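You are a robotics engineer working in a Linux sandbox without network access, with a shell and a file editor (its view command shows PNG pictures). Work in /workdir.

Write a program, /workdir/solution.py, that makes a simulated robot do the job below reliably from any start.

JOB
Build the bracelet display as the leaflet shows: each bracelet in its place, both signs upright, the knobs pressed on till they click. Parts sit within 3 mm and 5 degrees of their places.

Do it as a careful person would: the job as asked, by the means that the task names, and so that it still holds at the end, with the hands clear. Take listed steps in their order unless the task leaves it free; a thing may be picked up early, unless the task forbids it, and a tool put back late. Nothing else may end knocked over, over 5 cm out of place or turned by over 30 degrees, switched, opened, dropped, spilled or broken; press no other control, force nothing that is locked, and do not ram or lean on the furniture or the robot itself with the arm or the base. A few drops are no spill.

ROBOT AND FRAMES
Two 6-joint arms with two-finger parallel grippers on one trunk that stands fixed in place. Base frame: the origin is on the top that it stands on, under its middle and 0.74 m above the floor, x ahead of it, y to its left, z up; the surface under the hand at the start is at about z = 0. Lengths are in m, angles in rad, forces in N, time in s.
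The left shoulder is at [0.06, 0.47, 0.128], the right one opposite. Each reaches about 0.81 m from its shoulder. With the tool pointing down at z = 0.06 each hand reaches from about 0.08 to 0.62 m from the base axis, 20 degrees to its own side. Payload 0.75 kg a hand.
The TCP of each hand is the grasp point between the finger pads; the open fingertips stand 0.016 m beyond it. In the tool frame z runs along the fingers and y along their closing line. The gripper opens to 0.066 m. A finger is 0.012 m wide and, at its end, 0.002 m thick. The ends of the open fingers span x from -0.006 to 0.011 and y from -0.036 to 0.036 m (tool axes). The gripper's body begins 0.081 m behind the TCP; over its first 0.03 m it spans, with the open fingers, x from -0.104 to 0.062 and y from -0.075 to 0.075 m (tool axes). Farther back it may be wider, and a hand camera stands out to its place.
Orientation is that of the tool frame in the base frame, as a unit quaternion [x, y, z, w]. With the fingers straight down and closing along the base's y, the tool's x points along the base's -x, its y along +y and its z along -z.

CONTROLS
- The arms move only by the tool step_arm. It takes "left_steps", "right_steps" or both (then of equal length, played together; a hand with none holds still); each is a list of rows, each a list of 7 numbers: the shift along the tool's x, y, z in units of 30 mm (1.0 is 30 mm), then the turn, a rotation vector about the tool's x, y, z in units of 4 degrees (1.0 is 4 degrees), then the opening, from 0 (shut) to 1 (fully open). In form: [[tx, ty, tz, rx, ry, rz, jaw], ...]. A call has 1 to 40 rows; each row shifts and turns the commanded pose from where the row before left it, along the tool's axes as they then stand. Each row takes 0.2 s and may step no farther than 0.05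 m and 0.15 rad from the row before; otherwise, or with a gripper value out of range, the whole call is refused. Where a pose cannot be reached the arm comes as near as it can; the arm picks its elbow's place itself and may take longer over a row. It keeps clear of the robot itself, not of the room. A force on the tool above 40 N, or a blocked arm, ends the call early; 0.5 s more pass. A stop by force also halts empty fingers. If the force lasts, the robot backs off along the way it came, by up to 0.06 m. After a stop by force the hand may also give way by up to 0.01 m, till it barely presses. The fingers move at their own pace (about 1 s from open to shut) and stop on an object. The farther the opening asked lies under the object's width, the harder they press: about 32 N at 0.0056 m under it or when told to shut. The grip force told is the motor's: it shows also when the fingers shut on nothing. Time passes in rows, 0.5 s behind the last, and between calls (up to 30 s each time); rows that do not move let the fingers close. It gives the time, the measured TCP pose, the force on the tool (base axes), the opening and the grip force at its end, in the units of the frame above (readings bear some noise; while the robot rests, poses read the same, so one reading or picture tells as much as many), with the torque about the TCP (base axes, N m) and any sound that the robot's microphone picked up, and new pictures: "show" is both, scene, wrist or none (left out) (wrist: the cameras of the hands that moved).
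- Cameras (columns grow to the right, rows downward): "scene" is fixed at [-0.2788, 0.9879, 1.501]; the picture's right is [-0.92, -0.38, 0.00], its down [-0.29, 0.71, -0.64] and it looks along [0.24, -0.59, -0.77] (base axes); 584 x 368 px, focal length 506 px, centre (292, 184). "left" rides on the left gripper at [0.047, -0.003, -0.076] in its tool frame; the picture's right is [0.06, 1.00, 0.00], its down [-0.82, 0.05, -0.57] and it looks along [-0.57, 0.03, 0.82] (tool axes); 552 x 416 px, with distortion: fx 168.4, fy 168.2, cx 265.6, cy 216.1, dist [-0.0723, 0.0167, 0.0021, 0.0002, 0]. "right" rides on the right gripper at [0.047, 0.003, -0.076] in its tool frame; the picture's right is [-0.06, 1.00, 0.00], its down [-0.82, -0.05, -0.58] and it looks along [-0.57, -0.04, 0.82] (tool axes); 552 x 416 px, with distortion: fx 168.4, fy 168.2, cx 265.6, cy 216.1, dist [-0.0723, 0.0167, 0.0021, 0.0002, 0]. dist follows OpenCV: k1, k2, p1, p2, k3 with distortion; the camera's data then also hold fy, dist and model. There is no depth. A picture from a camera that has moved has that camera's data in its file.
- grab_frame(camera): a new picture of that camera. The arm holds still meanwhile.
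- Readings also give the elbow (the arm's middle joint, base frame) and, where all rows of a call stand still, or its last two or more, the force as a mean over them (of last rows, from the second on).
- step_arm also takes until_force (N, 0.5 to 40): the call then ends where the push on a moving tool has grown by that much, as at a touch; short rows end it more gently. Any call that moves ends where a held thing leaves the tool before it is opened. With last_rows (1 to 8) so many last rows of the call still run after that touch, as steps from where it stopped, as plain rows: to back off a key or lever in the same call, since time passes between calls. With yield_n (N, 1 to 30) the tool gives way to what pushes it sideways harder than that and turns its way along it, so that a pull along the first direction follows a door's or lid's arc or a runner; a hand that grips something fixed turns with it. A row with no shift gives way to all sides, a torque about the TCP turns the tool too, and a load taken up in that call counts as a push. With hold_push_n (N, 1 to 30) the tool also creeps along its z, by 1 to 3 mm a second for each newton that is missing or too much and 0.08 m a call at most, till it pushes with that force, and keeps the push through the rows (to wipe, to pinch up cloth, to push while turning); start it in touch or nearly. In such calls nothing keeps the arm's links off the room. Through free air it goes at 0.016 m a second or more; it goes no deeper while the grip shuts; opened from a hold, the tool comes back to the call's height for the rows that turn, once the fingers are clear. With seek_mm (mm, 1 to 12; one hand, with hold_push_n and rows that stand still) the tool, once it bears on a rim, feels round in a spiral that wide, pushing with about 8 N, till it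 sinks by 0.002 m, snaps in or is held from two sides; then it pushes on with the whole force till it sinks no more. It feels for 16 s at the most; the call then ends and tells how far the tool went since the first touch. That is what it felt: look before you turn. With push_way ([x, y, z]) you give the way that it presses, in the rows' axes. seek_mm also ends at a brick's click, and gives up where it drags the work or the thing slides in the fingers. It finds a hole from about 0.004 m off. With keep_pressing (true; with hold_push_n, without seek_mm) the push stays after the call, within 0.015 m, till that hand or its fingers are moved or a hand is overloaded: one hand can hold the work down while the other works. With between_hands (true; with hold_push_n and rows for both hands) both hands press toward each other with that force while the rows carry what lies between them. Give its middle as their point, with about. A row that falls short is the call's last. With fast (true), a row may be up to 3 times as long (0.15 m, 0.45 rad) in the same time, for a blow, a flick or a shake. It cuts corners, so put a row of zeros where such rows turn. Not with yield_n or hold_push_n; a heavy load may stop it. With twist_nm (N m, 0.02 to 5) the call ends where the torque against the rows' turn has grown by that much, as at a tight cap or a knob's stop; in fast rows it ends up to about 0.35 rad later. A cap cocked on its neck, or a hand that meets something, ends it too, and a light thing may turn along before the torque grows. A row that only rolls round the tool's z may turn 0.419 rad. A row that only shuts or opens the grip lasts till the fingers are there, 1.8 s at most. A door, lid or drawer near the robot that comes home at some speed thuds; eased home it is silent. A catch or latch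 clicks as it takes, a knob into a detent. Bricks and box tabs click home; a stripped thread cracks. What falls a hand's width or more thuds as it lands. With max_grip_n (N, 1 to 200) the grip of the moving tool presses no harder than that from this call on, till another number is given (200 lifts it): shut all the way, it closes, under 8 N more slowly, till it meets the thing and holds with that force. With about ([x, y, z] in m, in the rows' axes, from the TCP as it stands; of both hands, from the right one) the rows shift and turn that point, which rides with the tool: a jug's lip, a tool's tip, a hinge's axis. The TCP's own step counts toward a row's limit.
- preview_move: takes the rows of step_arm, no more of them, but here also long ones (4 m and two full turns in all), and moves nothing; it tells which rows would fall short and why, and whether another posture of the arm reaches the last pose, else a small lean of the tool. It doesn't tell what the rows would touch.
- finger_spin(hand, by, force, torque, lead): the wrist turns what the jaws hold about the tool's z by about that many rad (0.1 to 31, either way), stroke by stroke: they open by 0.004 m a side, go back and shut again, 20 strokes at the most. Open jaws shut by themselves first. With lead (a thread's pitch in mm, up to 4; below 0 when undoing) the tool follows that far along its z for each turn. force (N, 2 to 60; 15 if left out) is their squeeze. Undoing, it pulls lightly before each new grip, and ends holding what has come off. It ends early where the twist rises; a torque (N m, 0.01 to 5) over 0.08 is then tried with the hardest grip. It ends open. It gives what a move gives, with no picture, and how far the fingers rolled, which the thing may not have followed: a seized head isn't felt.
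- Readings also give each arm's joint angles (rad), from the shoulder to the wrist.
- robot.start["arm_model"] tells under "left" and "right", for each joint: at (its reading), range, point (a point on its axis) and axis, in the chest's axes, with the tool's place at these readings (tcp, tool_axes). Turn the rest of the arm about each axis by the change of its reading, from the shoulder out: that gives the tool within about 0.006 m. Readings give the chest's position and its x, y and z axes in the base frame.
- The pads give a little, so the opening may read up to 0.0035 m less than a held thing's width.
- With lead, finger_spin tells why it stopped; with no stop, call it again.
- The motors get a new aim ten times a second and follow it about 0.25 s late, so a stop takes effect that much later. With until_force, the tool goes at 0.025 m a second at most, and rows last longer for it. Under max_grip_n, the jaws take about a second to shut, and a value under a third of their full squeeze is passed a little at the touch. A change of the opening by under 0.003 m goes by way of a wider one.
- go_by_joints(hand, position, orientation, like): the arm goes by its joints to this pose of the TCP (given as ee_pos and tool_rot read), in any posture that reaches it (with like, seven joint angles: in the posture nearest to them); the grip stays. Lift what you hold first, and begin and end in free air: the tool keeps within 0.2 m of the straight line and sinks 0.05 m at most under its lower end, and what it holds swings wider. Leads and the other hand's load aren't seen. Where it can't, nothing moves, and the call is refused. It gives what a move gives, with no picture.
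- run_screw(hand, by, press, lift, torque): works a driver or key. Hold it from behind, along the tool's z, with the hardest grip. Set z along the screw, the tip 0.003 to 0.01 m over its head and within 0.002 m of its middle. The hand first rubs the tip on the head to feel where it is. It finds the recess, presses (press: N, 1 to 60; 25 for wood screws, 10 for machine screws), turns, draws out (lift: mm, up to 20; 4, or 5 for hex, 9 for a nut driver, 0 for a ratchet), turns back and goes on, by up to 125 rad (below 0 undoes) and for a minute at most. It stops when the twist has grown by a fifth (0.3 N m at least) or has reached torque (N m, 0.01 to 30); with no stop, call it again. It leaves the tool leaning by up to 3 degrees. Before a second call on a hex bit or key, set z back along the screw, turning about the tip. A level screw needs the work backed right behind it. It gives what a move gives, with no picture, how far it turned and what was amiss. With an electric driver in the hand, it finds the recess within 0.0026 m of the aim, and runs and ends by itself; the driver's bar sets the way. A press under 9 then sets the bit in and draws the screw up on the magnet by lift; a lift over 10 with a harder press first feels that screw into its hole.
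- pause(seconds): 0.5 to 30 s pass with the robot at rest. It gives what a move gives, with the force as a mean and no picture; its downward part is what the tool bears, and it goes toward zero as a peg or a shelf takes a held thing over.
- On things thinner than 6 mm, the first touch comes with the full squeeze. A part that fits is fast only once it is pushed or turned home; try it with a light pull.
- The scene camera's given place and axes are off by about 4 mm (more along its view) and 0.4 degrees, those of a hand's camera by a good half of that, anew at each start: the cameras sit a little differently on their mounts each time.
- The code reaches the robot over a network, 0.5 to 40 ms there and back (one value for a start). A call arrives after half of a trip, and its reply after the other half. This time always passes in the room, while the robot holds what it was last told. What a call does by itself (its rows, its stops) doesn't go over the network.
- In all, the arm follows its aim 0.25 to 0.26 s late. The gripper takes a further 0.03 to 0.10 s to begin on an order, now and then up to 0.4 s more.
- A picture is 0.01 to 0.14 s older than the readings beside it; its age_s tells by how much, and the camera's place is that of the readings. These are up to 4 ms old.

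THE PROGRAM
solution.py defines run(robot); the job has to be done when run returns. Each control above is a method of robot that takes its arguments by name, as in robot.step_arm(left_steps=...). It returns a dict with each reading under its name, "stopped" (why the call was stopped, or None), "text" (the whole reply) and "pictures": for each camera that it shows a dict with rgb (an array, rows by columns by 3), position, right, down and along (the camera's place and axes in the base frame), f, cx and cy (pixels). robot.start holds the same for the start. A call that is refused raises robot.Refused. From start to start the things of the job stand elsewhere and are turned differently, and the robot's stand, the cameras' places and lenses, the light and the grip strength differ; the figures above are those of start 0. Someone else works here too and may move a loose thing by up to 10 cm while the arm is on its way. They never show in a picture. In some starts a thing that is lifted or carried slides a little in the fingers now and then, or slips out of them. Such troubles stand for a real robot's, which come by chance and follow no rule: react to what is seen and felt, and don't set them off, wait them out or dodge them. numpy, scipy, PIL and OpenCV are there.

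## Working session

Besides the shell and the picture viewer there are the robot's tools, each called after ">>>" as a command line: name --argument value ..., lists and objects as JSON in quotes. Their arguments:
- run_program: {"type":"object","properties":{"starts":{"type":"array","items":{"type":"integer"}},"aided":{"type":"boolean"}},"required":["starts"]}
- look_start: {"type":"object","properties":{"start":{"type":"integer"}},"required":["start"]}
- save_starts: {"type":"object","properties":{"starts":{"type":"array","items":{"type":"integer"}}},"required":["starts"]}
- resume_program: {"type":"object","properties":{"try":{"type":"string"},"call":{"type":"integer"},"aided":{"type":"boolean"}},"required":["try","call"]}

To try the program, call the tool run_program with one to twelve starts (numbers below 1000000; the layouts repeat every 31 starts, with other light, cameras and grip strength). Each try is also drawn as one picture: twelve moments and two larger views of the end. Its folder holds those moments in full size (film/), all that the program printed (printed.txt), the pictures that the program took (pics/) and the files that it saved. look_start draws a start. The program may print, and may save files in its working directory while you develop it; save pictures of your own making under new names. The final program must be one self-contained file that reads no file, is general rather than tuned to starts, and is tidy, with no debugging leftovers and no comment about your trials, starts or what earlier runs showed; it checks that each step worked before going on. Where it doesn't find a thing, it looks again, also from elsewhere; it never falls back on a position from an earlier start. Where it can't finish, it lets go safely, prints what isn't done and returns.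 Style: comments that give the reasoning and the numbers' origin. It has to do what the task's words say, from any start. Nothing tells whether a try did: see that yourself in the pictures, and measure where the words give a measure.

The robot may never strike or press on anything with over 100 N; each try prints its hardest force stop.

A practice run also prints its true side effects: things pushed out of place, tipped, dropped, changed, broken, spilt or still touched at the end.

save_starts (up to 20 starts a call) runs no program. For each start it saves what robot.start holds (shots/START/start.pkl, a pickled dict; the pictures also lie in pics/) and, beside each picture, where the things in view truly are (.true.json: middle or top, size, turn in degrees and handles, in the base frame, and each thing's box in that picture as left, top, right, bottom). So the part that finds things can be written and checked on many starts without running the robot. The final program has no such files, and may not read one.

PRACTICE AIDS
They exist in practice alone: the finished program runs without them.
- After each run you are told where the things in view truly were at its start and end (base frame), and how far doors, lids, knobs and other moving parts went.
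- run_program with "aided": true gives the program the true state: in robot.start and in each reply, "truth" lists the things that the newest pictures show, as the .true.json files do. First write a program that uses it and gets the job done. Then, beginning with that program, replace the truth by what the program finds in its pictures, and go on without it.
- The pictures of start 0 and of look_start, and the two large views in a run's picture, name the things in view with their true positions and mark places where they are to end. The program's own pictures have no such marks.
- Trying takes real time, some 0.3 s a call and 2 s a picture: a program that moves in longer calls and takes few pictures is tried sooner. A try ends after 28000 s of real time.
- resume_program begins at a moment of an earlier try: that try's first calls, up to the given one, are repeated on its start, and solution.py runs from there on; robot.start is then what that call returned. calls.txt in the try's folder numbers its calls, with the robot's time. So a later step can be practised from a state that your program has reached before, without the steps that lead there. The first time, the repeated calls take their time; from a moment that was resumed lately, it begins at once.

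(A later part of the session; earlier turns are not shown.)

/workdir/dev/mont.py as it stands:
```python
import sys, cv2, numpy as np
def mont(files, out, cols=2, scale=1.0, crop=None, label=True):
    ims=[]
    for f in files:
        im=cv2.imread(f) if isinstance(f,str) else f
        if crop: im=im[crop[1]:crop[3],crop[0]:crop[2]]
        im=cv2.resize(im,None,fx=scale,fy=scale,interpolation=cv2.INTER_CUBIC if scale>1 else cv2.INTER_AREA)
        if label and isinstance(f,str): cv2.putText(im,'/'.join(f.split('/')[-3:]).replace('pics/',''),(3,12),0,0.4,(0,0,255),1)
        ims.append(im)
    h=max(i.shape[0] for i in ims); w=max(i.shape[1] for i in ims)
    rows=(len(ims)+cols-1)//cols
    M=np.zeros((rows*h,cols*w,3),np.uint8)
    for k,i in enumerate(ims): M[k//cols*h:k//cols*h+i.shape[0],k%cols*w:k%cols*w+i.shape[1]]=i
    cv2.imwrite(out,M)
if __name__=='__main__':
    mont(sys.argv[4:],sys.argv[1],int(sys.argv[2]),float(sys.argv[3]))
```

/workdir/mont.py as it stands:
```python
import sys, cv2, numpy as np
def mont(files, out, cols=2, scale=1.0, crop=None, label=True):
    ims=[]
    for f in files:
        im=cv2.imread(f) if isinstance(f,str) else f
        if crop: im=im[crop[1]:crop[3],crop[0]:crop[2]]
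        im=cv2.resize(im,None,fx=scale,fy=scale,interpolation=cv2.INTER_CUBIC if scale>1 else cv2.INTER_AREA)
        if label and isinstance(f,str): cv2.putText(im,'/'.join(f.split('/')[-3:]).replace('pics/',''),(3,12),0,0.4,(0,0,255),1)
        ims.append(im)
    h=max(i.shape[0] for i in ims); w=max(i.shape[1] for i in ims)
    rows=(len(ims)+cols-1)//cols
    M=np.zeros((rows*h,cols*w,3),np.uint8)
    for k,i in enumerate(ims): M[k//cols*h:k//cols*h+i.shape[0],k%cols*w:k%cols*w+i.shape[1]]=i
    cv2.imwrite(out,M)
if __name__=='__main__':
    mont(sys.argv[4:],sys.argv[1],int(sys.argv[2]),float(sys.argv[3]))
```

```bash
cd /workdir && cat src/60_eyes.py
```

```text
# ------------------------------------------------------------------ finding the things

class Eyes:
    """Looks with the hand cameras, and keeps the world up to date."""

    SURVEY = [(0.34, 0), (0.16, -12), (0.47, 12)]    # x and lean of the hand: together they show the arm's half of the table
    ASIDE = [0, 0.07, -0.07]                         # each further survey is made from elsewhere
    # Bearing, lean and spin for calibrating: they differ in every joint, and are mirrored for the left arm. The last four are spares.
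    POSTURES = [(0, 10, 70), (-30, 45, -140), (30, 45, -70), (70, 45, -70), (0, -10, 0), (30, 45, 140), (-70, 45, 70),
                (-30, 25, 0), (0, 45, 0), (45, 20, 0), (0, 25, -70)]

    def __init__(self, robot):
        self.robot = robot
        self.arms = [Arm(robot, "right"), Arm(robot, "left")]
        self.world, self.calibration = World(self.arms), Calibration(self.arms)
        self.base, self.leaflet, self.holder, self.parts = Base("base"), Leaflet("leaflet"), Holder("sign holder"), parts_in_order()
        self.world.things = [self.base, self.leaflet, self.holder] + self.parts

    def travel(self, arm, pose):
        """Through free air to the pose."""
        joints, room = arm.solve(pose)
        if room < -0.05:
            raise Interrupted("a pose is out of reach")
        arm.parked = False
        arm.anchor()
        arm.follow(self.world.route(arm, joints), still=1)

    def clear_way(self, arm=None):
        """Every other arm goes aside, and is high enough there to be clear of all that stands on the table."""
        for other in self.arms:
            if other is not arm and not other.parked:
                self.travel(other, hand_pose([0.26, 0.45 * np.sign(other.shoulder[1]), 0.26]))
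                other.parked = True

    def look_from(self, arm, pose):
        """A list with the picture from this pose; an empty one if the arm can't get there."""
        if pose is None:
            return []
        try:
            self.clear_way(arm)
            self.travel(arm, pose)
        except Interrupted:
            return []
        return [arm.look()]

    @staticmethod
    def bearing(arm, point):
        return np.arctan2(*(point - arm.shoulder)[1::-1])

    def vantage(self, arm, point, bearings, lean, spins, lowest=0.115, shown=None):
        """The best pose near this one from which the camera looks at the point; angles in degrees, and the bearing counts from
        the shoulder's. The fingertips stay above the lowest height: that of the tallest loose part, wherever that may be.
        shown: points that nothing may hide."""
        off, bearing, spin, farther = (a.ravel() for a in np.meshgrid([0, 10, -10, 20, -20], bearings, spins, np.arange(0, 0.1, 0.03)))
        distance = 0.1 + farther + max(lowest - point[2], 0.04)
        # The camera sits 76 mm behind the TCP, and 47 mm aside.
        poses = (flat(*point[:2], bearing * DEG + self.bearing(arm, point), point[2]) @ turn(1, np.pi - (lean + off) * DEG)
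                 @ turn(2, spin * DEG) @ shift(-40 * MM, 0, 76 * MM - distance))
        costs = (self.world.cost(arm, poses, arm.opening, [arm.part])
                 + np.abs(off) / 20 + np.abs(bearing - bearing[0]) / 100 + np.abs(spin - spin[0]) / 200 + 10 * farther)
        costs[apply(poses, TIP)[:, 2] < lowest] = np.inf
        if shown is not None:
            costs[self.world.hides(shown, apply(poses, arm.mount[:3, 3]))] = np.inf
        return poses[costs.argmin()] if costs.min() < 4 else None

    def survey(self, arm, aside):
        """Pictures of the arm's half of the table, from 0.24 m up."""
        y = (-0.29 if arm.side == "right" else 0.16) + aside
        for x, lean in self.SURVEY:
            yield from self.look_from(arm, hand_pose([x, y, 0.24], 0, lean * DEG))

    def find(self, thing, views, low=WORK_AREA[0], high=WORK_AREA[1]):
        """Search the pictures for a thing on the table."""
        others = [other for other in self.world.known(thing) if not (thing is self.base and other.mounted or
                                                                     thing is self.holder and isinstance(other, Sign))]
        levels = [0] + [22 * MM] * (isinstance(thing, Part) and thing.taken_from is not None)      # it may have fallen on the base
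        places = [place for level in levels if views for stencils, yaws in thing.patterns()
                  for place in search(views, thing.paint, stencils, yaws, low, high, others, level=level)
                  if not level or self.base.solids[0].distance(self.base.pose, place[1][:3, 3] - 10 * MM * UP) < 0]
        found = []
        for score, place in places:
            near = [view for view in views if view.shows(view.project(apply(place, lathe([(15, 10)], 6)))).any()]
            near = sorted(near, key=lambda view: np.linalg.norm(view.pose[:3, 3] - place[:3, 3]))[:3]
            taken = any(solid.distance(other.pose, place[:3, 3] + 5 * MM * UP) < 0 for other in others for solid in other.solids)
            if near and not taken and score > max(0.3, 0.7 * max(score for score, _ in places)):
                pose, support = thing.recognise(near, place, others)
                found += [(support + 0.3 * score, pose)] * int(support > 0.5)
        if found:
            self.locate(thing, max(found, key=lambda item: item[0])[1])
        return bool(found)

    def locate(self, thing, pose):
        """Note the thing's pose, and that of the parts which stand on it."""
        for part in self.parts:
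            if thing is self.base and part.mounted:
                part.pose = pose @ part.place
            elif thing is self.base and part.pose is not None and part.on_base():
                part.pose = pose @ inverse(thing.pose) @ part.pose
            elif thing is self.holder and isinstance(part, Sign) and not part.mounted:
                part.pose = pose @ Holder.SLOTS[part.name]
        thing.pose = pose

    def look_around(self, thing, arm, lowest=0.115):
        """Look for the thing round the spot where it was last seen; it is moved by 10 cm at most, or has fallen there."""
        spot, views = thing.last_seen, []
        for bearing, lean in ((0, 10), (60, 25), (-60, 25)):
            new = self.look_from(arm, self.vantage(arm, spot, bearing, lean, [0, 45, -45], lowest))
            views += new
            if new and len(views) > 1 and self.find(thing, views, spot[:2] - 0.15, spot[:2] + 0.15):
                return True
        return False

    def look_for(self, thing):
        """Look for a thing that isn't where it was: round that spot with either arm, then all over the table."""
        if thing.last_seen is not None:
            for arm in sorted(self.arms, key=lambda arm: np.linalg.norm(arm.shoulder - thing.last_seen)):
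                if self.look_around(thing, arm):
                    return True
        return any(self.find(thing, [view for arm in self.arms for view in self.survey(arm, aside)]) for aside in self.ASIDE[::-1])

    def calibrate(self, arm, view):
        """Use this picture of the base to calibrate the arm."""
        def best(guesses):
            return max((Fit(self.base, guess, [view], FREE, 16) for guess in guesses), key=lambda fit: fit.support)

        fit = None if self.base.pose is None else best([self.base.pose])
        if fit is None or fit.support < 0.7:
            fit = best([guess for _, place in search([view], WALNUT, Base.stencils, Base.yaws, *WORK_AREA, count=2)
                        for guess in self.base.guesses(place)])
        if fit.support < 0.7 or fit.shown < 80:
            return False
        # An arm that isn't calibrated yet sees the base up to 4 cm off; beyond that it has been moved.
        allowed = 0.02 if self.calibration.pictures(arm) else 0.045
        if self.base.pose is None or np.linalg.norm((fit.pose - self.base.pose)[:2, 3]) > allowed:
            self.calibration.places.append(np.r_[fit.pose[:2, 3], heading(fit.pose)])
        self.calibration.see_base(view, fit, len(self.calibration.places) - 1)
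        self.calibration.solve()
        self.base.pose = self.calibration.base()
        return True

    def begin(self):
        """Calibrate both arms, and find the things."""
        views = []
        for arm in self.arms:
            self.calibration.see_fingers(View(self.robot.start["pictures"][arm.side], arm))
        for arm in self.arms:
            for aside in self.ASIDE:
                for view in self.survey(arm, aside):
                    views.append(view)
                    if not self.calibration.pictures(arm):
                        self.calibrate(arm, view)
                if self.base.pose is not None:
                    break
            else:
                raise Interrupted("the base is not to be found")
            if self.leaflet.pose is None:
                self.find(self.leaflet, [view.update() for view in views])
            for bearing, lean, spin in self.POSTURES:
                if self.calibration.pictures(arm) < 8:
                    pose = self.vantage(arm, self.base.pose[:3, 3] + 0.02 * UP, arm.sign[0] * bearing, lean, [arm.sign[0] * spin], 0.14)
                    for view in self.look_from(arm, pose):
                        self.calibrate(arm, view)
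            if self.calibration.pictures(arm) < 3:
                raise Interrupted(f"the {arm.side} hand's camera doesn't get to see the base")
            self.calibration.review(self.base)
            self.base.pose = self.calibration.base()
        views = [view.update() for view in views]
        for thing in sorted(self.world.things[1:], key=lambda thing: isinstance(thing, (Bracelet, Knob))):      # the large ones first
            if not isinstance(thing, Sign):
                self.find(thing, views)
        self.world.carve(views)
```

```bash
cd /workdir && cat src/70_job.py
```

```text
# ------------------------------------------------------------------ the job

class Job(Eyes):
    """Mounts one part after the other."""

    ATTEMPTS = 24      # a knob that has dropped and lies askew may take a dozen looks and carries
    dropped = False    # whether a part has fallen from the fingers since the bracelets on the display were measured

    def see_base(self, views):
        """Measure the base anew, with the rolls and the bar on it: it may have been shifted, and the calibration is a millimetre or
        two out in some postures. The last picture sets its pose; the cameras of the others are put right by it."""
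        others = self.world.known(self.base)
        riders = [part for part in self.parts if part.mounted and isinstance(part, (Roll, Bar))]
        level = flat(*self.base.pose[:2, 3], heading(self.base.pose))
        spread = [5 * MM, 5 * MM, 2 * MM, 0.005, 0.005, 0.02]
        fits = [(view, Fit(self.base, level, [view], spread, 18, others=others, riders=riders)) for view in views]
        fits = [(view, fit.pose) for view, fit in fits if fit.support > 0.6 and fit.shown > 20]
        if fits:
            self.locate(self.base, fits[-1][1])
        for view, pose in fits:
            view.pose, view.covers = self.base.pose @ inverse(pose) @ view.pose, {}
        return bool(fits)

    def chase_base(self, arm):
        """Look round for the base, which isn't where it was; from high enough to be clear of the display, wherever that is."""
        before, self.base.last_seen = self.base.pose, self.base.pose[:3, 3]
        found = self.look_around(self.base, arm, 0.22)
        if self.base.pose[:3, 0] @ before[:3, 0] < 0:      # with its pegs covered it looks the same both ways round
            self.locate(self.base, self.base.pose @ turn(2, np.pi))
        return found

    def seat(self, part):
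        """The place or the spare slot on the base in which the part is, if any."""
        for seat in [part.place, *(part.slots or [])]:
            if np.linalg.norm((self.base.pose @ seat - part.pose)[:3, 3]) < 15 * MM:
                return seat

    def see_part(self, part, views, reach, spreads, enough=0.5):
        """Measure a part that isn't held. Gives the step from where it was thought to be."""
        others = self.world.known(part)
        pose, support = part.measure(views, part.pose, others, reach, spreads)
        # From afar a knob looks much the same however it lies; so does the bar, flat, rolled or shifted along its length.
        # A wrong way fits under 0.9.
        if support < 0.9 and isinstance(part, (Knob, Bar)) and spreads is part.spreads:
            spot = apply(pose, 10 * MM * UP)[:2]
            places = [flat(*spot, heading(pose), 22 * MM * part.on_base())]
            if isinstance(part, Bar) and not part.on_base():
                places += [place for _, place in search(views, part.paint, part.stencils, part.yaws, spot - 0.1, spot + 0.1, others, 1)]
            pose, support = max([(pose, support)] + [part.recognise(views, place, others) for place in places], key=lambda fit: fit[1])
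        if support < enough:
            part.lose()
            raise Interrupted("it isn't where it was")
        change, part.pose = difference(pose, part.pose), pose
        return change

    def see_held(self, move, lifted=True):
        """Check that the part is still in the fingers, and measure how it sits there."""
        arm, part = move.arm, move.arm.part
        if not self.holds(move):
            raise Interrupted("it isn't in the fingers")
        view = arm.look()
        arm.held = part.measure_held(view, arm.held, self.world.known(part), lifted)
        part.pose = view.tool @ arm.held
        return view

    @staticmethod
    def holds(move):
        """The pads give by up to 3.5 mm; shut on nothing, the opening reads under 0.5 mm."""
        return move.arm.part is not None and abs(move.arm.opening - move.grip.width) < 5 * MM and move.arm.opening > 0.7 * MM

    def examine(self, part, move):
        """Measure the part from two sides. False if it lies otherwise than the move was planned for."""
        arm, grip, point, seated = move.arm, move.grip, part.pose[:3, 3], self.seat(part) is not None
        hover = shift(z=part.rise(grip)) @ part.pose @ move.approach
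        if isinstance(part, Sign):      # its height and tilt show only in its face
            facing = min(wrap(heading(part.pose) - self.bearing(arm, point) + np.array([0.5, -0.5]) * np.pi) / DEG, key=abs)
            bearings = facing + np.array([0, 20, -20, 180, 160, 200])
            corners = part.face(part.pose @ part.middle)[[0, 0, -1, -1], [0, -1, 0, -1]]
            poses = [self.vantage(arm, point + 0.02 * UP, bearings, 40, [0, 45, -45, 90, -90], shown=corners), hover]
        elif not isinstance(part, Bracelet):
            sides = hover @ shift(0, np.array([-60, 60, -35, 35]) * MM, -30 * MM)
            costs = self.world.cost(arm, sides, grip.opening) + [0, 0, 1, 1]
            poses = [sides[costs.argmin()] if costs.min() < np.inf else None, hover]
        elif seated:      # the roll hides its far half
            poses = [self.vantage(arm, point, side * np.array([70, 45, 20]), 20, side * np.array([70, 115, 25]), 0.14)
                     for side in (1, -1)]
        else:             # straight from above its knot shows best, and an error in the camera's height does no harm
            poses = [self.vantage(arm, point, 0, 0, [0, 45, -45, 90, -90])]
        views = [view for pose in poses for view in self.look_from(arm, pose)] or self.look_from(arm, hover)
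        if len(views) < (2 if isinstance(part, Sign) else 1):
            raise Interrupted("no clear view of it")
        if seated and not self.see_base(views) and self.chase_base(arm):
            return False
        change = self.see_part(part, views, 6 * MM if seated else 12 * MM, part.seated_spreads if seated else part.spreads)
        part.mounted = seated and part.in_place(self.base.pose)
        return np.linalg.norm(change[:3]) < 15 * MM and np.linalg.norm(change[3:]) < 12 * DEG

    def take(self, part, move):
        """Go down round the part, and shut the fingers on it."""
        arm, grip, pose = move.arm, move.grip, part.pose
        rise = part.rise(grip)
        self.travel(arm, shift(z=rise) @ pose @ move.approach)
        arm.settle(shift(z=rise - 18 * MM) @ pose @ move.approach)
        # A last look tells whether things have stayed put; the grasp goes by the better measure from before.
        view = arm.look()
        if part.on_base():
            self.see_base([view])
            pose = part.pose
        else:      # across the view, postures differ by up to 4.5 mm in where they show a thing
            change = self.see_part(part, [view], 10 * MM, [SNUG], 0.3)
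            if np.linalg.norm(np.cross(change[:3], unit(pose[:3, 3] - view.pose[:3, 3]))) > 5.5 * MM:
                raise Interrupted("it has been moved")
        part.pose = part.taken_from = pose
        for stop in (move.approach, move.grasp) if grip.back else (move.grasp,):
            arm.follow(arm.line(pose @ stop, 6 * MM))
            if (arm.tool() - pose @ stop)[2, 3] > 5 * MM or np.linalg.norm(arm.settle(pose @ stop)) > 5 * MM:
                raise Interrupted("the fingers are held up")
        held = inverse(arm.tool()) @ pose
        held[1, 3] -= apply(held @ move.grasp, TIP)[1]      # the fingers centre it
        arm.grip(0)
        arm.part, arm.held = part, held
        self.see_held(move, lifted=False)

    def lower(self, arm, goal, height, step=5 * MM):
        """Take the held part to this height over the goal."""
        arm.follow(arm.line(shift(z=height) @ goal @ inverse(arm.held), step))

    def steady(self, arm, goal, height):
        arm.settle(shift(z=height) @ goal @ inverse(arm.held), arm.held[:3, 3])

    @staticmethod
    def height(arm, goal):
        return (arm.tool() @ arm.held - goal)[2, 3]

    def feel_down(self, arm, goal):
        """Lower the part 5 mm at a time, so that it never presses hard, however it has slid in the fingers. Where it stays
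        behind, lift it off, as friction would hold it, and try beside that spot, in a sunflower's spiral, and a little turned."""
        part = arm.part
        while (height := self.height(arm, goal)) > part.home:
            for k in range(16):
                x, y = part.astray * np.sqrt(k / 15) * np.array([np.cos(2.4 * k), np.sin(2.4 * k)])
                heights = height + np.array([3, 3, -1, -5] if k else [-5]) * MM
                arm.follow(arm.solve(goal @ flat(x, y, np.sin(1.7 * k) * DEG, heights) @ inverse(arm.held))[0])
                if self.height(arm, goal) < max(height - 2.5 * MM, part.home):
                    break
            else:
                return False
        return True

    def insert(self, move):
        """Lower the held part into its place; False if it doesn't go home."""
        slid = move.final and move.grip.pinch
        arm, part, goal = move.arm, move.arm.part, self.base.pose @ move.goal @ shift(-2.5 * MM * slid)
        self.steady(arm, goal, part.depth + 4 * MM)
        if isinstance(part, Bracelet):
            self.lower(arm, goal, 14 * MM, 6 * MM)
            if self.height(arm, goal) > 22 * MM:      # it has caught on the roll
                return False
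            self.centre(move)
            return True
        home = self.feel_down(arm, goal)
        if isinstance(part, Knob):
            return self.click(arm, goal)
        if slid:
            self.slide(move, shift(z=max(self.height(arm, goal) - 2.5 * MM, 1.5 * MM)) @ goal, goal[:3, 0])
        elif home:
            self.lower(arm, goal, 0)
        return home or isinstance(part, Sign)      # a slot can't be missed: that sign has slid down in the fingers, and is in

    @staticmethod
    def slide(move, pose, way):
        """Slide a sign from this pose along its slot, off the stop behind it and up against the other. Let go there, it drops in.

        A pinched sign swivels where a corner meets a stop, so that can't be felt. That is why it is always aimed 2.5 mm over
        one stop and then slid; the swivel takes its foot 3 mm farther.
        """
        arm = move.arm
        tool = shift(*7 * MM * way[:2]) @ pose @ inverse(arm.held)
        arm.follow(arm.line(tool, 2 * MM), still=1)
        if move.grip.pinch:      # in dropping it may come to lean on a rail: a second pinch sets it upright
            arm.grip(8 * MM)
            arm.settle(tool)
            arm.grip(0)

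    def centre(self, move):
        """Bring a bracelet round its roll to just over its place. If it touched, it would drag those below along; and it
        may hang up to 6 mm lower than it seems."""
        self.see_held(move)
        self.steady(move.arm, self.base.pose @ move.goal, 6.5 * MM)

    @staticmethod
    def click(arm, goal):
        """Press the knob harder and harder until it is heard to snap on; that takes about 10 N."""
        for force in (0, 4, 8, 12, 16, 20):
            arm.press(goal @ inverse(arm.held), force)
            if any("snap" in sound or "click" in sound for sound in arm.heard):
                arm.part.mounted = True
                arm.press(arm.tool(), 0)
                return True
        return False

    def release(self, move, goal):
        """Let go of the part, which is now at the goal, and rise clear of it."""
        arm, part = move.arm, move.arm.part
        tool = arm.tool()
        arm.part, part.pose = None, goal
        arm.grip(move.grip.opening)
        back = tool @ inverse(move.grasp) @ move.approach
        if move.grip.back:
            arm.follow(arm.line(shift(z=5 * MM) @ back, 6 * MM))
        arm.follow(arm.line(shift(z=part.rise(move.grip)) @ back, 10 * MM))

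    def set_down(self, move, goal):
        """Put the held part down on the table, or back where it was."""
        arm = move.arm
        clear = 20 * MM + (goal[2, 3] > 5 * MM) * arm.part.depth
        self.travel(arm, shift(z=clear) @ goal @ inverse(arm.held))
        self.see_held(move)
        self.steady(arm, goal, clear - 10 * MM)
        self.lower(arm, goal, 0)
        self.release(move, goal)

    def deliver(self, move):
        """Carry the held part to its place and fit it, with the base and the part in one picture."""
        arm, part = move.arm, move.arm.part
        searched = False
        for _ in range(4):
            self.travel(arm, shift(z=part.depth + 20 * MM) @ self.base.pose @ move.goal @ inverse(arm.held))
            if self.see_base([self.see_held(move)]) or searched:
                arm.heard.clear()
                if self.insert(move):
                    return self.release(move, self.base.pose @ move.goal)
                self.lower(arm, self.base.pose @ move.goal, part.depth + 20 * MM)
                if isinstance(part, Knob):      # it may have tilted in the fingers, which its round outline wouldn't show
                    break
            else:
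                searched = self.chase_base(arm)
        raise Interrupted("it doesn't go into its place")

    def carry(self, part, move):
        """Take the held part to the move's goal. If it is only to be set right, a bracelet stays round its roll, and a sign
        that slants stays in its slot."""
        arm, nearly = move.arm, move.final and self.seat(part) is part.place
        off = difference(part.pose, self.base.pose @ part.place)
        if nearly and isinstance(part, Bracelet) and np.linalg.norm(off[3:]) < 20 * DEG:
            self.lower(arm, part.pose, 10 * MM)
            self.centre(move)
            return self.release(move, self.base.pose @ move.goal)
        if nearly and isinstance(part, Sign) and abs(part.pose[2, 0]) > 3 * DEG:
            self.slide(move, part.pose, -np.sign(part.pose[2, 0]) * part.pose[:3, 0])
            return self.release(move, self.base.pose @ move.goal)
        self.lower(arm, part.pose, part.rise(move.grip), 8 * MM)
        self.see_held(move)
        if move.fitted:
            self.deliver(move)
        else:
            self.set_down(move, move.goal)

    def recover(self, move):
        """After trouble: put back what is still held, or failing that on a free spot, and get the hand clear."""
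        arm, part = move.arm, move.arm.part
        for attempt in range(6):
            try:
                if self.holds(move):
                    goal = part.taken_from
                    for spot in self.world.free_spots(part, count=attempt - 1):
                        goal = shift(*(spot - goal[:2, 3]), -apply(goal, np.vstack(part.hull()))[:, 2].min()) @ goal
                    arm.rise(30 * MM)
                    self.set_down(move, goal)
                elif arm.part is not None:
                    arm.part, part.pose, self.dropped = None, arm.tool() @ arm.held, True
                    place = self.base.pose @ part.place
                    if np.linalg.norm((part.pose - place)[:2, 3]) < 15 * MM:      # it may have dropped into its place
                        part.pose = place
                    else:
                        part.lose()
                arm.grip(max(move.grip.opening, arm.opening))
                return arm.rise(max(0.14 - apply(arm.tool(), TIP)[2], 30 * MM))
            except Interrupted as trouble:
                print(f"  and then: {trouble}")
        raise Interrupted(f"the {arm.side} hand doesn't get clear")

    def seek(self, part):
        """Find a part that is not known or has been lost. A sign is too thin to be searched for, but it can only stand in a
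        slot: once it has been handled, those of the display are tried in turn with that of the holder."""
        handled = part.taken_from is not None
        if isinstance(part, Sign) and handled and (slot := next(part.slots_in_turn)) is not None:
            part.pose = self.base.pose @ slot
        elif not self.look_for(self.holder if isinstance(part, Sign) else part):
            if not handled:
                raise Interrupted(f"the {part.name} is not to be found")
            part.pose = self.base.pose @ part.place      # it isn't on the table, so it may have dropped into its place

    def check_stacks(self):
        """A falling part may have knocked the upper bracelet on either roll; till the bar is on, they can be set right."""
        self.dropped = False
        for part in [part for part in self.parts if part.mounted][-2:]:
            if isinstance(part, Bracelet) and not any(isinstance(other, Bar) and other.mounted for other in self.parts):
                part.mounted = False
                self.mount(part)

    def mount(self, part):
        """Go on until the part is seen in its place; after any trouble, begin again from how things lie then."""
        for _ in range(self.ATTEMPTS):
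            if part.pose is None:
                self.seek(part)
            if part.fallen() and not part.falls:
                raise Interrupted(f"the {part.name} has fallen over")
            move = plan(self.world, part, self.base.pose)
            if move.cost == np.inf:
                print(f"{part.name}: no grasp is in reach and clear")
                part.lose()
                continue
            if self.dropped and move.final and not part.on_base():      # by now it is out of their way
                self.check_stacks()
            try:
                self.clear_way(move.arm)
                move.arm.grip(move.grip.opening)
                move.arm.command_known = False      # over a thousand rows, the sum of them drifts by 3 mm
                if self.examine(part, move) and not part.mounted:
                    self.take(part, move)
                    self.carry(part, move)
                    if move.final and not part.mounted:
                        part.times_fitted += 1
                        self.examine(part, move)
            except Interrupted as trouble:
                print(f"{part.name}: {trouble}")
                part.failed.append(((move.arm, move.grip), move.index))
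                self.recover(move)
            if part.mounted:
                return
        raise Interrupted(f"the {part.name} won't go into its place")

    def finish(self):
        """Park the hands. What one of them still holds is first lowered till it rests on something, and let go."""
        for arm in self.arms:
            if arm.part is not None:
                arm.part.pose = arm.tool() @ arm.held
                with contextlib.suppress(Interrupted):      # a stop by force is as good as arriving
                    arm.follow(arm.line(shift(z=-arm.part.bounds()[0][2]) @ arm.tool(), 8 * MM), until_force=15)
                arm.grip(FULL_OPENING)
                arm.part = None
                arm.rise(0.1)
        self.clear_way()

    def share_out(self):
        """Of two parts that are alike, the one farther left goes to the place farther left."""
        for a, b in itertools.combinations(self.parts, 2):
            if a.name == b.name and a.pose is not None and b.pose is not None:
                if (a.pose[1, 3] > b.pose[1, 3]) != ((self.base.pose @ a.place)[1, 3] > (self.base.pose @ b.place)[1, 3]):
                    a.pose, b.pose = b.pose, a.pose


def run(robot):
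    job = Job(robot)
    try:
        job.begin()
        job.share_out()
        for part in job.parts:
            job.mount(part)
    except Interrupted as trouble:
        print(f"Giving up: {trouble}.")
    try:
        job.finish()
    except Interrupted as trouble:
        print(f"The hands could not be parked: {trouble}.")
    missing = [part.name for part in job.parts if not part.mounted]
    print("Not done: " + ", ".join(missing) if missing else "The display is built.")
```

```bash
cd /workdir && sed -n 1,260p src/25_parts.py
```

```text
# ------------------------------------------------------------------ the parts (mm; measured in pictures)

WALNUT = Paint([(-1.7, -0.55), (0.07, 0.45), (-0.08, 0.4)])
BEECH = Paint([(-0.9, -0.1), (0.12, 0.35), (0.25, 0.6)])
BRASS = Paint([(-1.3, -0.2), (0.12, 0.3), (0.65, 1.5)], fringe=1.0)      # at its rim it mirrors what is behind it
BLACK = Paint([(-3, -1.0), (-0.15, 0.1), (-0.3, 0.1)])
CREAM = Paint([(-0.8, 0.4), (0.0, 0.15), (0.02, 0.25)])
TABLE = Paint([(-0.5, 0.5), (-0.06, 0.06), (-0.12, 0.1)])
CORDS = {"purple": Paint([(-1.8, -0.5), (0.12, 0.4), (-0.8, -0.33)]), "teal": Paint([(-1.8, -0.6), (-1.1, -0.35), (-0.7, -0.2)]),
         "pink": Paint([(-1.3, -0.2), (0.45, 0.9), (-0.12, 0.06)]), "yellow": Paint([(-1.5, -0.4), (0.05, 0.2), (0.6, 1.5)]),
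         "grey": Paint([(-1.2, -0.6), (-0.09, 0), (-0.2, -0.03)], rough=True),
         "white": Paint([(-0.4, 0.1), (-0.06, 0.02), (-0.1, 0.02)], rough=True)}


def rectangle(length, width, band=0, middle=0):
    """A stencil's area: a rectangle, or a band round it."""
    def area(x, y):
        beyond = np.maximum(np.abs(x - middle) - length / 2, np.abs(y) - width / 2)
        return (beyond > 0) & (beyond < band) if band else beyond < 0
    return area


def annuli(*bounds):
    return lambda x, y: np.any([(np.hypot(x, y) >= inner) & (np.hypot(x, y) < outer) for inner, outer in bounds], axis=0)


class Solid:
    """A block or a round post to keep clear of, as it stands in its thing's axes."""

    def __init__(self, low, high, length=0, width=0, radius=0, x=0, y=0, lean=0):
        self.pose = turn(1, lean) @ shift(x * MM, y * MM, (low + high) / 2 * MM)
        self.half, self.radius = np.array([length, width, high - low]) / 2 * MM, radius * MM
        ends = (low - high) / 2, (high - low) / 2
        self.hull = apply(self.pose, lathe([(radius, z) for z in ends], 12) if radius else
                          box((-length / 2, length / 2), (-width / 2, width / 2), ends))

    def distance(self, pose, points):
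        beyond = np.abs(apply(inverse(pose @ self.pose), points)) - self.half
        x, y, z = beyond[..., 0], beyond[..., 1], beyond[..., 2]
        side = np.hypot(np.maximum(x, 0), np.maximum(y, 0)) + np.minimum(np.maximum(x, y), 0) - self.radius
        return np.hypot(np.maximum(side, 0), np.maximum(z, 0)) + np.minimum(np.maximum(side, z), 0)

    def balls(self):
        """Balls (x, y, z, radius) that fill it, well enough."""
        half = self.half + [self.radius, self.radius, 0]
        radius = max(half.min(), 6 * MM)
        axes = [np.linspace(-reach, reach, int(np.ceil(1.3 * reach / radius)) + 1) for reach in np.maximum(half - radius, 0)]
        centres = apply(self.pose, np.array(list(itertools.product(*axes))))
        return np.c_[centres, np.full(len(centres), radius)]


# Spreads for Fit: a thing that is where it should be; one that lies flat somewhere near; one that may lie anyhow;
# one that is seen by an arm which isn't calibrated yet.
SNUG = [1.5 * MM, 1.5 * MM, 0.5 * MM, 0.003, 0.003, 0.02]
LEVEL = [10 * MM, 10 * MM, 0.7 * MM, 0.004, 0.004, 0.15]
LOOSE = [10 * MM] * 3 + [0.15] * 3
FREE = [30 * MM] * 3 + [0.1] * 3


def plainest(fits):
    """Of fits with more and more freedom, a freer one counts only if it explains clearly more of the outline."""
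    for rank, fit in enumerate(fits):
        fit.support -= 0.07 * rank
    return max(fits, key=lambda fit: fit.support)


class Thing:
    """Something on the table. Its origin is the middle of its underside; its pose is None while it is not known."""

    yaws = [0.0]
    spreads = [LEVEL]

    def __init__(self, name):
        self.name, self.pose, self.mounted = name, None, False
        self.last_seen = None      # where to begin looking for it

    def hull(self):
        return [solid.hull for solid in self.solids]

    def patterns(self):
        """What to search for: stencils, and the yaws at which they are tried."""
        return [(self.stencils, self.yaws)]

    def guesses(self, pose):
        """The ways it may lie where the stencils have found it."""
        return [pose]

    def measure(self, views, pose, others, reach, spreads=None):
        """The pose within the reach (m) that fits the pictures best, and its support."""
        distance = min(np.linalg.norm(view.pose[:3, 3] - pose[:3, 3]) for view in views)
        reach = min(16, reach * views[0].focal[0] / distance)
        axes = flat(*pose[:2, 3], heading(pose), pose[2, 3])
        fit = plainest([Fit(self, pose, views, spread, reach, axes, others) for spread in spreads or self.spreads])
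        return fit.pose, fit.support * min(1, fit.shown / 15)

    def recognise(self, views, place, others):
        """Of the ways in which it may lie at this place, the one that fits the pictures best: its pose and support."""
        return max((self.measure(views, guess, others, 12 * MM) for guess in self.guesses(place)), key=lambda fit: fit[1])

    def lose(self):
        if self.pose is not None:
            self.pose, self.last_seen = None, self.pose[:3, 3] * [1, 1, 0]


class Base(Thing):
    """x points to its back; the price slot is at its front."""

    PEGS = [shift(14 * MM, side * 62 * MM, 22 * MM) for side in (1, -1)]      # left and right, as seen from the front
    paint = WALNUT
    faces = [([rounded_box((-60, 60), (-115, 115), (1, 21.2), 3.2)], WALNUT)] + [
        ([apply(peg, lathe([(6, -1), (6, 20), (3.9, 22)], 16))], BEECH) for peg in PEGS]
    stencils, yaws = [(15, rectangle(112, 222), rectangle(130, 240, 20))], np.arange(0, 180, 6) * DEG
    solids = [Solid(0, 22, 120, 230), Solid(0, 31, 14, 59, x=-44.5)] + [Solid(0, 44, radius=6, x=14, y=y) for y in (62, -62)]

    def guesses(self, pose):
        return [pose, pose @ turn(2, np.pi)]


class Leaflet(Thing):
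    """The tent card, which leans back. Its origin lies under its dark print of the display from above."""

    LEAN = 26 * DEG
    paint = WALNUT
    faces = [([apply(turn(1, LEAN), box((0, 0.1), (-65.5, 65.5), (13, 81)))], WALNUT)]
    stencils = [(z, rectangle(6, 125, middle=0.49 * z), lambda x, y, z=z: (np.abs(x - 0.49 * z) < 4) & (np.abs(np.abs(y) - 80) < 10))
                for z in (18, 30, 67)] + [(z, lambda x, y: x > np.inf, rectangle(6, 125, middle=0.49 * z)) for z in (3, 82)]
    yaws = np.arange(-30, 31, 6) * DEG
    solids = [Solid(0, 297, 60, 420, x=30, y=103, lean=LEAN), Solid(0, 150, 100, 420, x=143, y=103)]


class Holder(Thing):
    """The stand in which the two signs come, 30 mm to either side of its middle."""

    SLOTS = {"header sign": shift(0, 30 * MM, 10 * MM), "price sign": shift(0, -30 * MM, 10 * MM)}
    paint = Paint([(-1.3, -0.4), (0.08, 0.3), (0.05, 0.4)])
    faces = [([box((-42, 42), (-45, 45), (0, 7))], paint), ([box((-35, 35), (28.5, 31.5), (10, 60))], BLACK)]
    stencils, yaws = [(7, rectangle(78, 84), rectangle(92, 98, 15))], np.arange(0, 180, 10) * DEG
    solids = [Solid(0, 19, 84, 90)]

    def guesses(self, pose):
        return [pose @ turn(2, k * np.pi / 2) for k in range(4)]

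    def measure(self, views, pose, others, reach, spreads=None):
        """Its outline is much the same every way round. But the header is darker than what shows over the other slot, by about 1."""
        pose, support = super().measure(views, pose, others, reach, spreads)
        face = grid(np.array([-20, 12]) * MM, np.array([21, 36]) * MM, 4 * MM)[..., [0, 2, 1]].reshape(-1, 3)
        faces = apply(pose @ np.array(list(self.SLOTS.values())), face)
        header, price = np.hstack([view.colour(sample(view.rgb, pixels))[:, view.shows(pixels).all(0), 0]
                                   for view in views for pixels in [view.project(faces)]] + [np.zeros((2, 1))]).mean(1)
        return pose, support - 0.3 * max(0.5 - (price - header), 0)


YAWS = np.arange(24) * 15 * DEG


class Grip:
    """A way to hold a part (mm and degrees), at each of the YAWS and leans: the height of the fingertips, the width between
    them, and how far they open.

    within: how far the hand's yaw may be from the given one, or its opposite. lean: the best, and the scale.
    aside: off the part's middle, along the closing line. beyond: past its middle, the way the fingers point.
    back: the open fingers go down and up this far behind.
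    """

    def __init__(self, height, width, opening, yaw=0, within=90, lean=(0, 35), leans=range(-36, 49, 12), aside=0, beyond=0, back=0):
        self.height, self.width, self.opening, self.back = height * MM, width * MM, opening * MM, back * MM
        self.leans, self.pinch = np.array(leans), width < 5      # what is that thin swivels between the pads
        tips = flat(0, 0, YAWS[:, None], self.height) @ shift(np.sign(leans) * beyond * MM, aside * MM)
        self.grasps, self.approaches = (tips @ shift(-behind) @ turn(1, np.pi - self.leans * DEG) @ shift(*-TIP)
                                        for behind in (0, self.back))
        askew = np.abs(wrap(2 * (YAWS[:, None] - yaw * DEG))) / 2 / DEG
        self.dislike = np.where(askew < within + 1, ((self.leans - lean[0]) / lean[1]) ** 2, np.inf)


# On the table the hand can lean from -39 degrees (its housing) to 51 (its camera): just a quarter turn. These are its leans to
# the axis of a fallen part: two for standing it up, two for laying it down if it is on its head, the rest for carrying it as it is.
TIPPING = [-39, 51, -129, 141, -65, 65, -90, 90, -165, 165]


class Part(Thing):
    """A thing that is to be mounted. place: its pose in the base's axes. depth: how far it goes down into or over what takes it."""

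    seated_spreads = [SNUG, LOOSE]
    turns = range(24)      # by which steps of 15 degrees it may be turned in its place
    share = 0.7            # of the task's allowance, which it may use up at first
    home = 6.5 * MM        # at this height over its seat it is past the last edge at which it may catch
    astray = 4 * MM        # how far beside its way in it may come to rest
    slots = None           # if it can't stand on the table: where on the base it may be set down on its way
    falls = []             # if it can be stood up again: its poses over the origin when it is on its side, and on its head

    def __init__(self, name, place, depth):
        super().__init__(name)
        self.place, self.depth = place, depth * MM
        self.taken_from, self.times_fitted = None, 0
        self.failed = []      # the grasps with which something went wrong

    def bounds(self):
        points = apply(self.pose, np.vstack(self.hull()))
        return points.min(0), points.max(0)

    def on_base(self):
        return self.bounds()[0][2] > 15 * MM

    def fallen(self):
        return tilt(self.pose) > 60 * DEG

    def propped(self, pose, others):
        """The pose tipped up until the part is clear of the low things that it reaches over, with its middle as low as can be.
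        None if it is clear as it is: an overlap of under 3 mm may be the measure's error."""
        points = np.mgrid[-84:85:3, -33:34:3, 0:97:3].reshape(3, -1).T * MM
        points = apply(pose, points[np.min([solid.distance(np.eye(4), points) for solid in self.solids], 0) < 0.1 * MM])
        ground, middle = np.zeros(len(points)), points.mean(0)
        for other, solid in ((other, solid) for other in others for solid in other.solids):
            if (top := apply(other.pose, solid.hull)[:, 2].max()) < 35 * MM:      # the base's rails end at 31 mm
                over = solid.distance(other.pose, points * [1, 1, 0] + (top - 5 * MM) * UP) < -3 * MM
                ground = np.maximum(ground, top * over)
        if not ((ground > 0) & (points[:, 2] < ground - 3 * MM)).any():
            return None
        lifts = np.c_[(points - middle)[:, :2], np.ones(len(points))]      # of each point, by the slopes and the middle's rise
        x, y, z = linprog([0, 0, 1], -lifts, points[:, 2] - ground, bounds=[(-0.7, 0.7)] * 2 + [(None, None)]).x
        return nudged(shift(*middle), np.array([0, 0, z, y, -x, 0])) @ shift(*-middle) @ pose

    def recognise(self, views, place, others):
        """If it has been dropped, it may lean on the base or on another part. From above that hardly shows, but the overlap does."""
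        pose, support = super().recognise(views, place, others)
        propped = None if self.taken_from is None else self.propped(pose, others)
        return (pose, support) if propped is None else self.measure(views, propped, others, 8 * MM)

    def rise(self, grip):
        """How far the hand rises from the grasp: till the fingertips are 25 mm over the part, and till it is off its seat."""
        over = self.bounds()[1][2] + 25 * MM - apply(self.pose, grip.height * UP)[2]
        return max(over, self.on_base() * (self.depth + 20 * MM))

    def in_place(self, base):
        """Whether it is within the task's 3 mm and 5 degrees. After its first two fittings, the room that is left for
        the measure's error is given up bit by bit."""
        share = np.interp(self.times_fitted, [2, 5], [self.share, 1])
        off, ways = inverse(base @ self.place) @ self.pose, len(self.turns)
        askew = wrap(heading(off) * ways) / ways if ways < len(YAWS) else 0
        return np.linalg.norm(off[:3, 3]) < share * 3 * MM and np.hypot(tilt(off), askew) < share * 5 * DEG

    def measure_held(self, view, held, others, lifted):
        """Its pose in the tool's axes. One picture hardly tells its distance; but before it is lifted its height is known, and
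        afterwards it can only slide down or up between the pads, and swivel."""
        x, _, z = view.tool[2, :3]
        plumb = view.tool @ shift(*TIP) @ turn(1, np.arctan2(x, z))
        spread = [0.4 * MM, 0.3 * MM, 3 * MM, 0.01, 0.08, 0.01] if lifted else [1.5 * MM, 0.5 * MM, 0.5 * MM, 0.01, 0.02, 0.02]
        fit = Fit(self, view.tool @ held, [view], spread, 14 if lifted else 8, plumb)
        return inverse(view.tool) @ fit.pose if fit.support > 0.4 else held


class Roll(Part):
    grips = [Grip(50, 36, 58, lean=(24, 24))]      # leaning, the camera sees past it to the peg
    paint = BEECH
    faces = [([lathe([(18, 0), (18, 69), (12.3, 76)]), lathe([(4.9, 76), (4.9, 86.3)], 16),
               lathe([(3.4, 86), (3.4, 95), (1.5, 97)], 16)], BEECH)]
    stencils = [(z, annuli((0, 15)), annuli((24, 36))) for z in (10, 35, 60)]
    solids = [Solid(0, 75, radius=18), Solid(0, 97, radius=5)]
```

```bash
cd /workdir && cat dev/t146.py; cat dev/off.py; cat dev/t152.py
```

```text
# the bar's close look, begun from a pose that is shifted along its length
from off import *
from multiprocessing import Pool
def one(run):
    out=[]
    try: C=cases(run)
    except Exception: return out
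    for k,(n,V) in C.items():
        if n['thing']=='top bar' and n['what']=='look' and n['pose'][2,3]<.05:
            T=things(n); job=Job(Fake(load(run)[0][2])); job.world.things=T; job.base=T[0]; bar=T[11]; good=n['pose']; res=[]
            for dx in (0,-15,15,-25,25,-40,40,-60,60):
                bar.pose=good@shift(dx*MM,2*MM)
                try: job.see_part(bar,V,12*MM,bar.spreads); res.append('%3.0f'%((inverse(good)@bar.pose)[0,3]*1e3))
                except Interrupted: res.append('  x')
            out.append((run[-13:],res)); break
    return out
if __name__=='__main__':
    with Pool(2) as p: R=sum(p.map(one,sorted(glob.glob('/workdir/runs/04[0248]_*')),1),[])
    for r,res in R: print(r,*res)
import sys,pickle,json,glob,time; sys.path.insert(0,'/workdir/dev'); sys.path.insert(0,'/workdir')
from prog import *
from mont import mont
np.set_printoptions(linewidth=200,suppress=True,precision=2)
class Fake:
    def __init__(s,start): s.start=start
def load(run):
    f=open(run+'/log.pkl','rb'); out=[]
    try:
        while True: out.append(pickle.load(f))
    except Exception: pass
    if isinstance(out[0],list): out=[e[:3] for e in out[0]]
    return out
def pic(p):
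    return p if p['rgb'].ndim==3 else dict(p,rgb=cv2.imdecode(p['rgb'],1))
def draw(v,items,scale=2,crop=None):
    im=cv2.resize(v.rgb[...,::-1].copy(),None,fx=scale,fy=scale,interpolation=cv2.INTER_CUBIC); allp=[]
    for faces,pose in items:
        for pieces,paint in faces:
            P,px,n=v.outline(pieces,pose,v.hidden); allp.append(px)
            for p in px: cv2.circle(im,tuple(np.rint(((p+.5)*scale-.5)*16).astype(int)),12,(0,255,0),-1,cv2.LINE_AA,4)
    if crop:
        allp=np.vstack(allp); c=(allp.min(0)+allp.max(0))/2 if len(allp) else np.array([276,150])
        im=cv2.getRectSubPix(im,(int(crop[0]*scale),int(crop[1]*scale)),tuple(map(float,c*scale)))
    return im
def replay(run):
    """views of an e2 run with calibration redone; cached"""
    import os
    log=load(run); rb=Fake(log[0][2]); arms={s:Arm(rb,s) for s in('right','left')}; C=Calibration(list(arms.values())); V=[]; truth={}
    for e in log:
        if e[0]=='note':
            if e[1]=='view': V[-1].tag=e[2]['tag']
            continue
        n,k,r=e; t=r.get('truth',[]) if isinstance(r,dict) else []; t=t['things'] if isinstance(t,dict) else t
        for x in t: truth[(x['name'],round(x['centre'][0],2),round(x['centre'][1],2))]=x
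        if 'right_joint angles' in r:
            for A in arms.values(): A.take(r)
        for side,p in r['pictures'].items():
            if side!='scene':
                A=arms[side]; V.append(View(pic(p),A)); V[-1].tag='start'
    truth=list(truth.values()); b=[t for t in truth if t['name']=='display base'][0]
    if os.path.exists(run+'/cal.pkl'): cal=pickle.load(open(run+'/cal.pkl','rb'))
    else:
        for v in V[:2]: C.see_fingers(v)
        for v in V:
            if v.tag=='base' or (v.tag=='survey' and not any(s[0] is v.arm and s[1] is not None for s in C.evidence)):
                v.update()
                if v.tag=='survey':
                    sc,pose=search([v],WALNUT,Base.stencils,np.arange(0,180,6)*DEG,(.15,-.3),(.55,.15),(),1)[0]
                    f=max([Fit(Base.faces,pose@turn(2,a),[v],[.03]*3+[.1]*3,16) for a in(0,np.pi)],key=lambda f:f.support)
                    if not C.places: C.places.append(np.r_[f.pose[:2,3],heading(f.pose)])
                else: f=Fit(Base.faces,C.base(),[v],[.02]*3+[.06]*3,16)
                if f.support>.6: C.see_base(v,f)
        cal=(C.places,{s:(a.offsets,a.mount) for s,a in arms.items()}); pickle.dump(cal,open(run+'/cal.pkl','wb'))
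    for s,a in arms.items(): a.offsets,a.mount=cal[1][s]
    for v in V: v.update()
    return V,truth,flat(*cal[0][-1])
RUNS=['runs/010_start7']+sorted(r for r in glob.glob('runs/011_*') if not r.endswith('12'))
def tpose(t,z=None):
    return flat(t['centre'][0],t['centre'][1],t['yaw']*DEG,t['foot_top_z'][0] if z is None else z)
def target(v,truth):
    ts=[t for t in truth if t['name']==v.tag]
    return min(ts,key=lambda t:np.linalg.norm(v.project(np.array(t['centre']))-[265,110]))
def crop(v,p,w,h,scale):
    c=v.project(np.array(p)); im=cv2.getRectSubPix(v.rgb[...,::-1].copy(),(w,h),tuple(map(float,c)))
    return cv2.resize(im,None,fx=scale,fy=scale,interpolation=cv2.INTER_CUBIC)
def mine(T,B):
    """truth -> my frame through the base; returns function(t,z)->pose"""
    b=[t for t in T if t['name']=='display base'][0]; M=B@inverse(flat(b['centre'][0],b['centre'][1],(b['yaw']+90)*DEG))
    return lambda t,z=None: M@tpose(t,z)
def rectify(v,pose,u,w,cell):
    """picture on the plane z=0 of pose; columns x in u, rows y in w (mm)"""
    g=grid((u[0]*MM,w[0]*MM),(u[1]*MM,w[1]*MM),cell*MM); px=v.project(apply(pose,g))
    im=sample(v.rgb[...,::-1].copy(),px,cv2.INTER_CUBIC); im[~v.shows(px)]=(255,0,255); return im
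def ck(run,n=0):
    import prog
    u=pickle.Unpickler(open('%s/ck%02d.pkl'%(run,n),'rb')); u.persistent_load=lambda k:getattr(prog,{'_c':'Knob'}.get(k,k)); return u.load()
def allviews(run,job):
    """every hand picture of the run, with the job's calibration"""
    V=[]
    for e in load(run):
        if e[0] in('note','refused'): continue
        r=e[2]
        if 'right_joint angles' in r and e[0]!='grab_frame':
            for a in job.arms: a.take(r)
        for a in job.arms:
            if a.side in r['pictures']: V.append(View(pic(r['pictures'][a.side]),a)); V[-1].truth=r.get('truth')
    return V
def cases(run):
    """{k: (note, views)} of a run with the wrapping harness"""
    log=load(run); rb=Fake(log[0][2]); arms={s:Arm(rb,s) for s in('right','left')}; raw=[]; out={}
    for e in log:
        if e[0]=='refused': continue
        if e[0]=='note':
            n=e[2]; A=arms[n['side']]; A.offsets,A.mount=n['offsets'],n['mount']; V=[]
            for p,j,o,t in raw[-n['n']:]:
                A.joints,A.opening=j,o; V.append(View(pic(p),A)); V[-1].truth=t['things'] if isinstance(t,dict) else t
            out[n['k']]=(n,V); continue
        r=e[2]
        if e[0]!='grab_frame': last=r
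        for s,A in arms.items():
            if s in r['pictures']: A.take(last); raw.append((r['pictures'][s],A.joints,A.opening,r.get('truth')))
    return out
def things(note):
    T=[Base('base'),Leaflet('leaflet'),Holder('sign holder')]+parts_in_order()
    for t,(p,m) in zip(T,note['things']): t.pose,t.mounted=p,m
    return T
def truerr(view,T,thing,pose):
    """truth - mine (mm), through the base"""
    b=[x for x in view.truth if x['name']=='display base']; ts=[x for x in view.truth if x['name']==thing.name]
    if not b or not ts: return np.full(3,np.nan)
    b=b[0]; M=T[0].pose@inverse(flat(b['centre'][0],b['centre'][1],(b['yaw']+90)*DEG))
    h=np.vstack(thing.hull()); c=apply(pose,(h.min(0)+h.max(0))/2)
    return min((apply(M,np.array(x['centre']))-c for x in ts),key=np.linalg.norm)*1e3
# when did the base move?
from off import *
for run in sys.argv[1:]:
    last=None; note=''; n=0; print(run)
    for e in load('/workdir/runs/'+run):
        if e[0]=='note': note='%s %s #%d'%(e[2]['what'],e[2]['thing'],e[2]['k']); continue
        if e[0]=='refused': continue
        n+=1; r=e[2]; t=r.get('truth') or []; t=t['things'] if isinstance(t,dict) else t
        for b in [x for x in t if x['name']=='display base']:
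            c=np.r_[b['centre'][:2],b['yaw']/1e3]*1e3
            if last is not None and np.abs(c-last).max()>2: print('  call',n,'t %.1f'%r['t'],'after',note,last,'->',c)
            last=c
```

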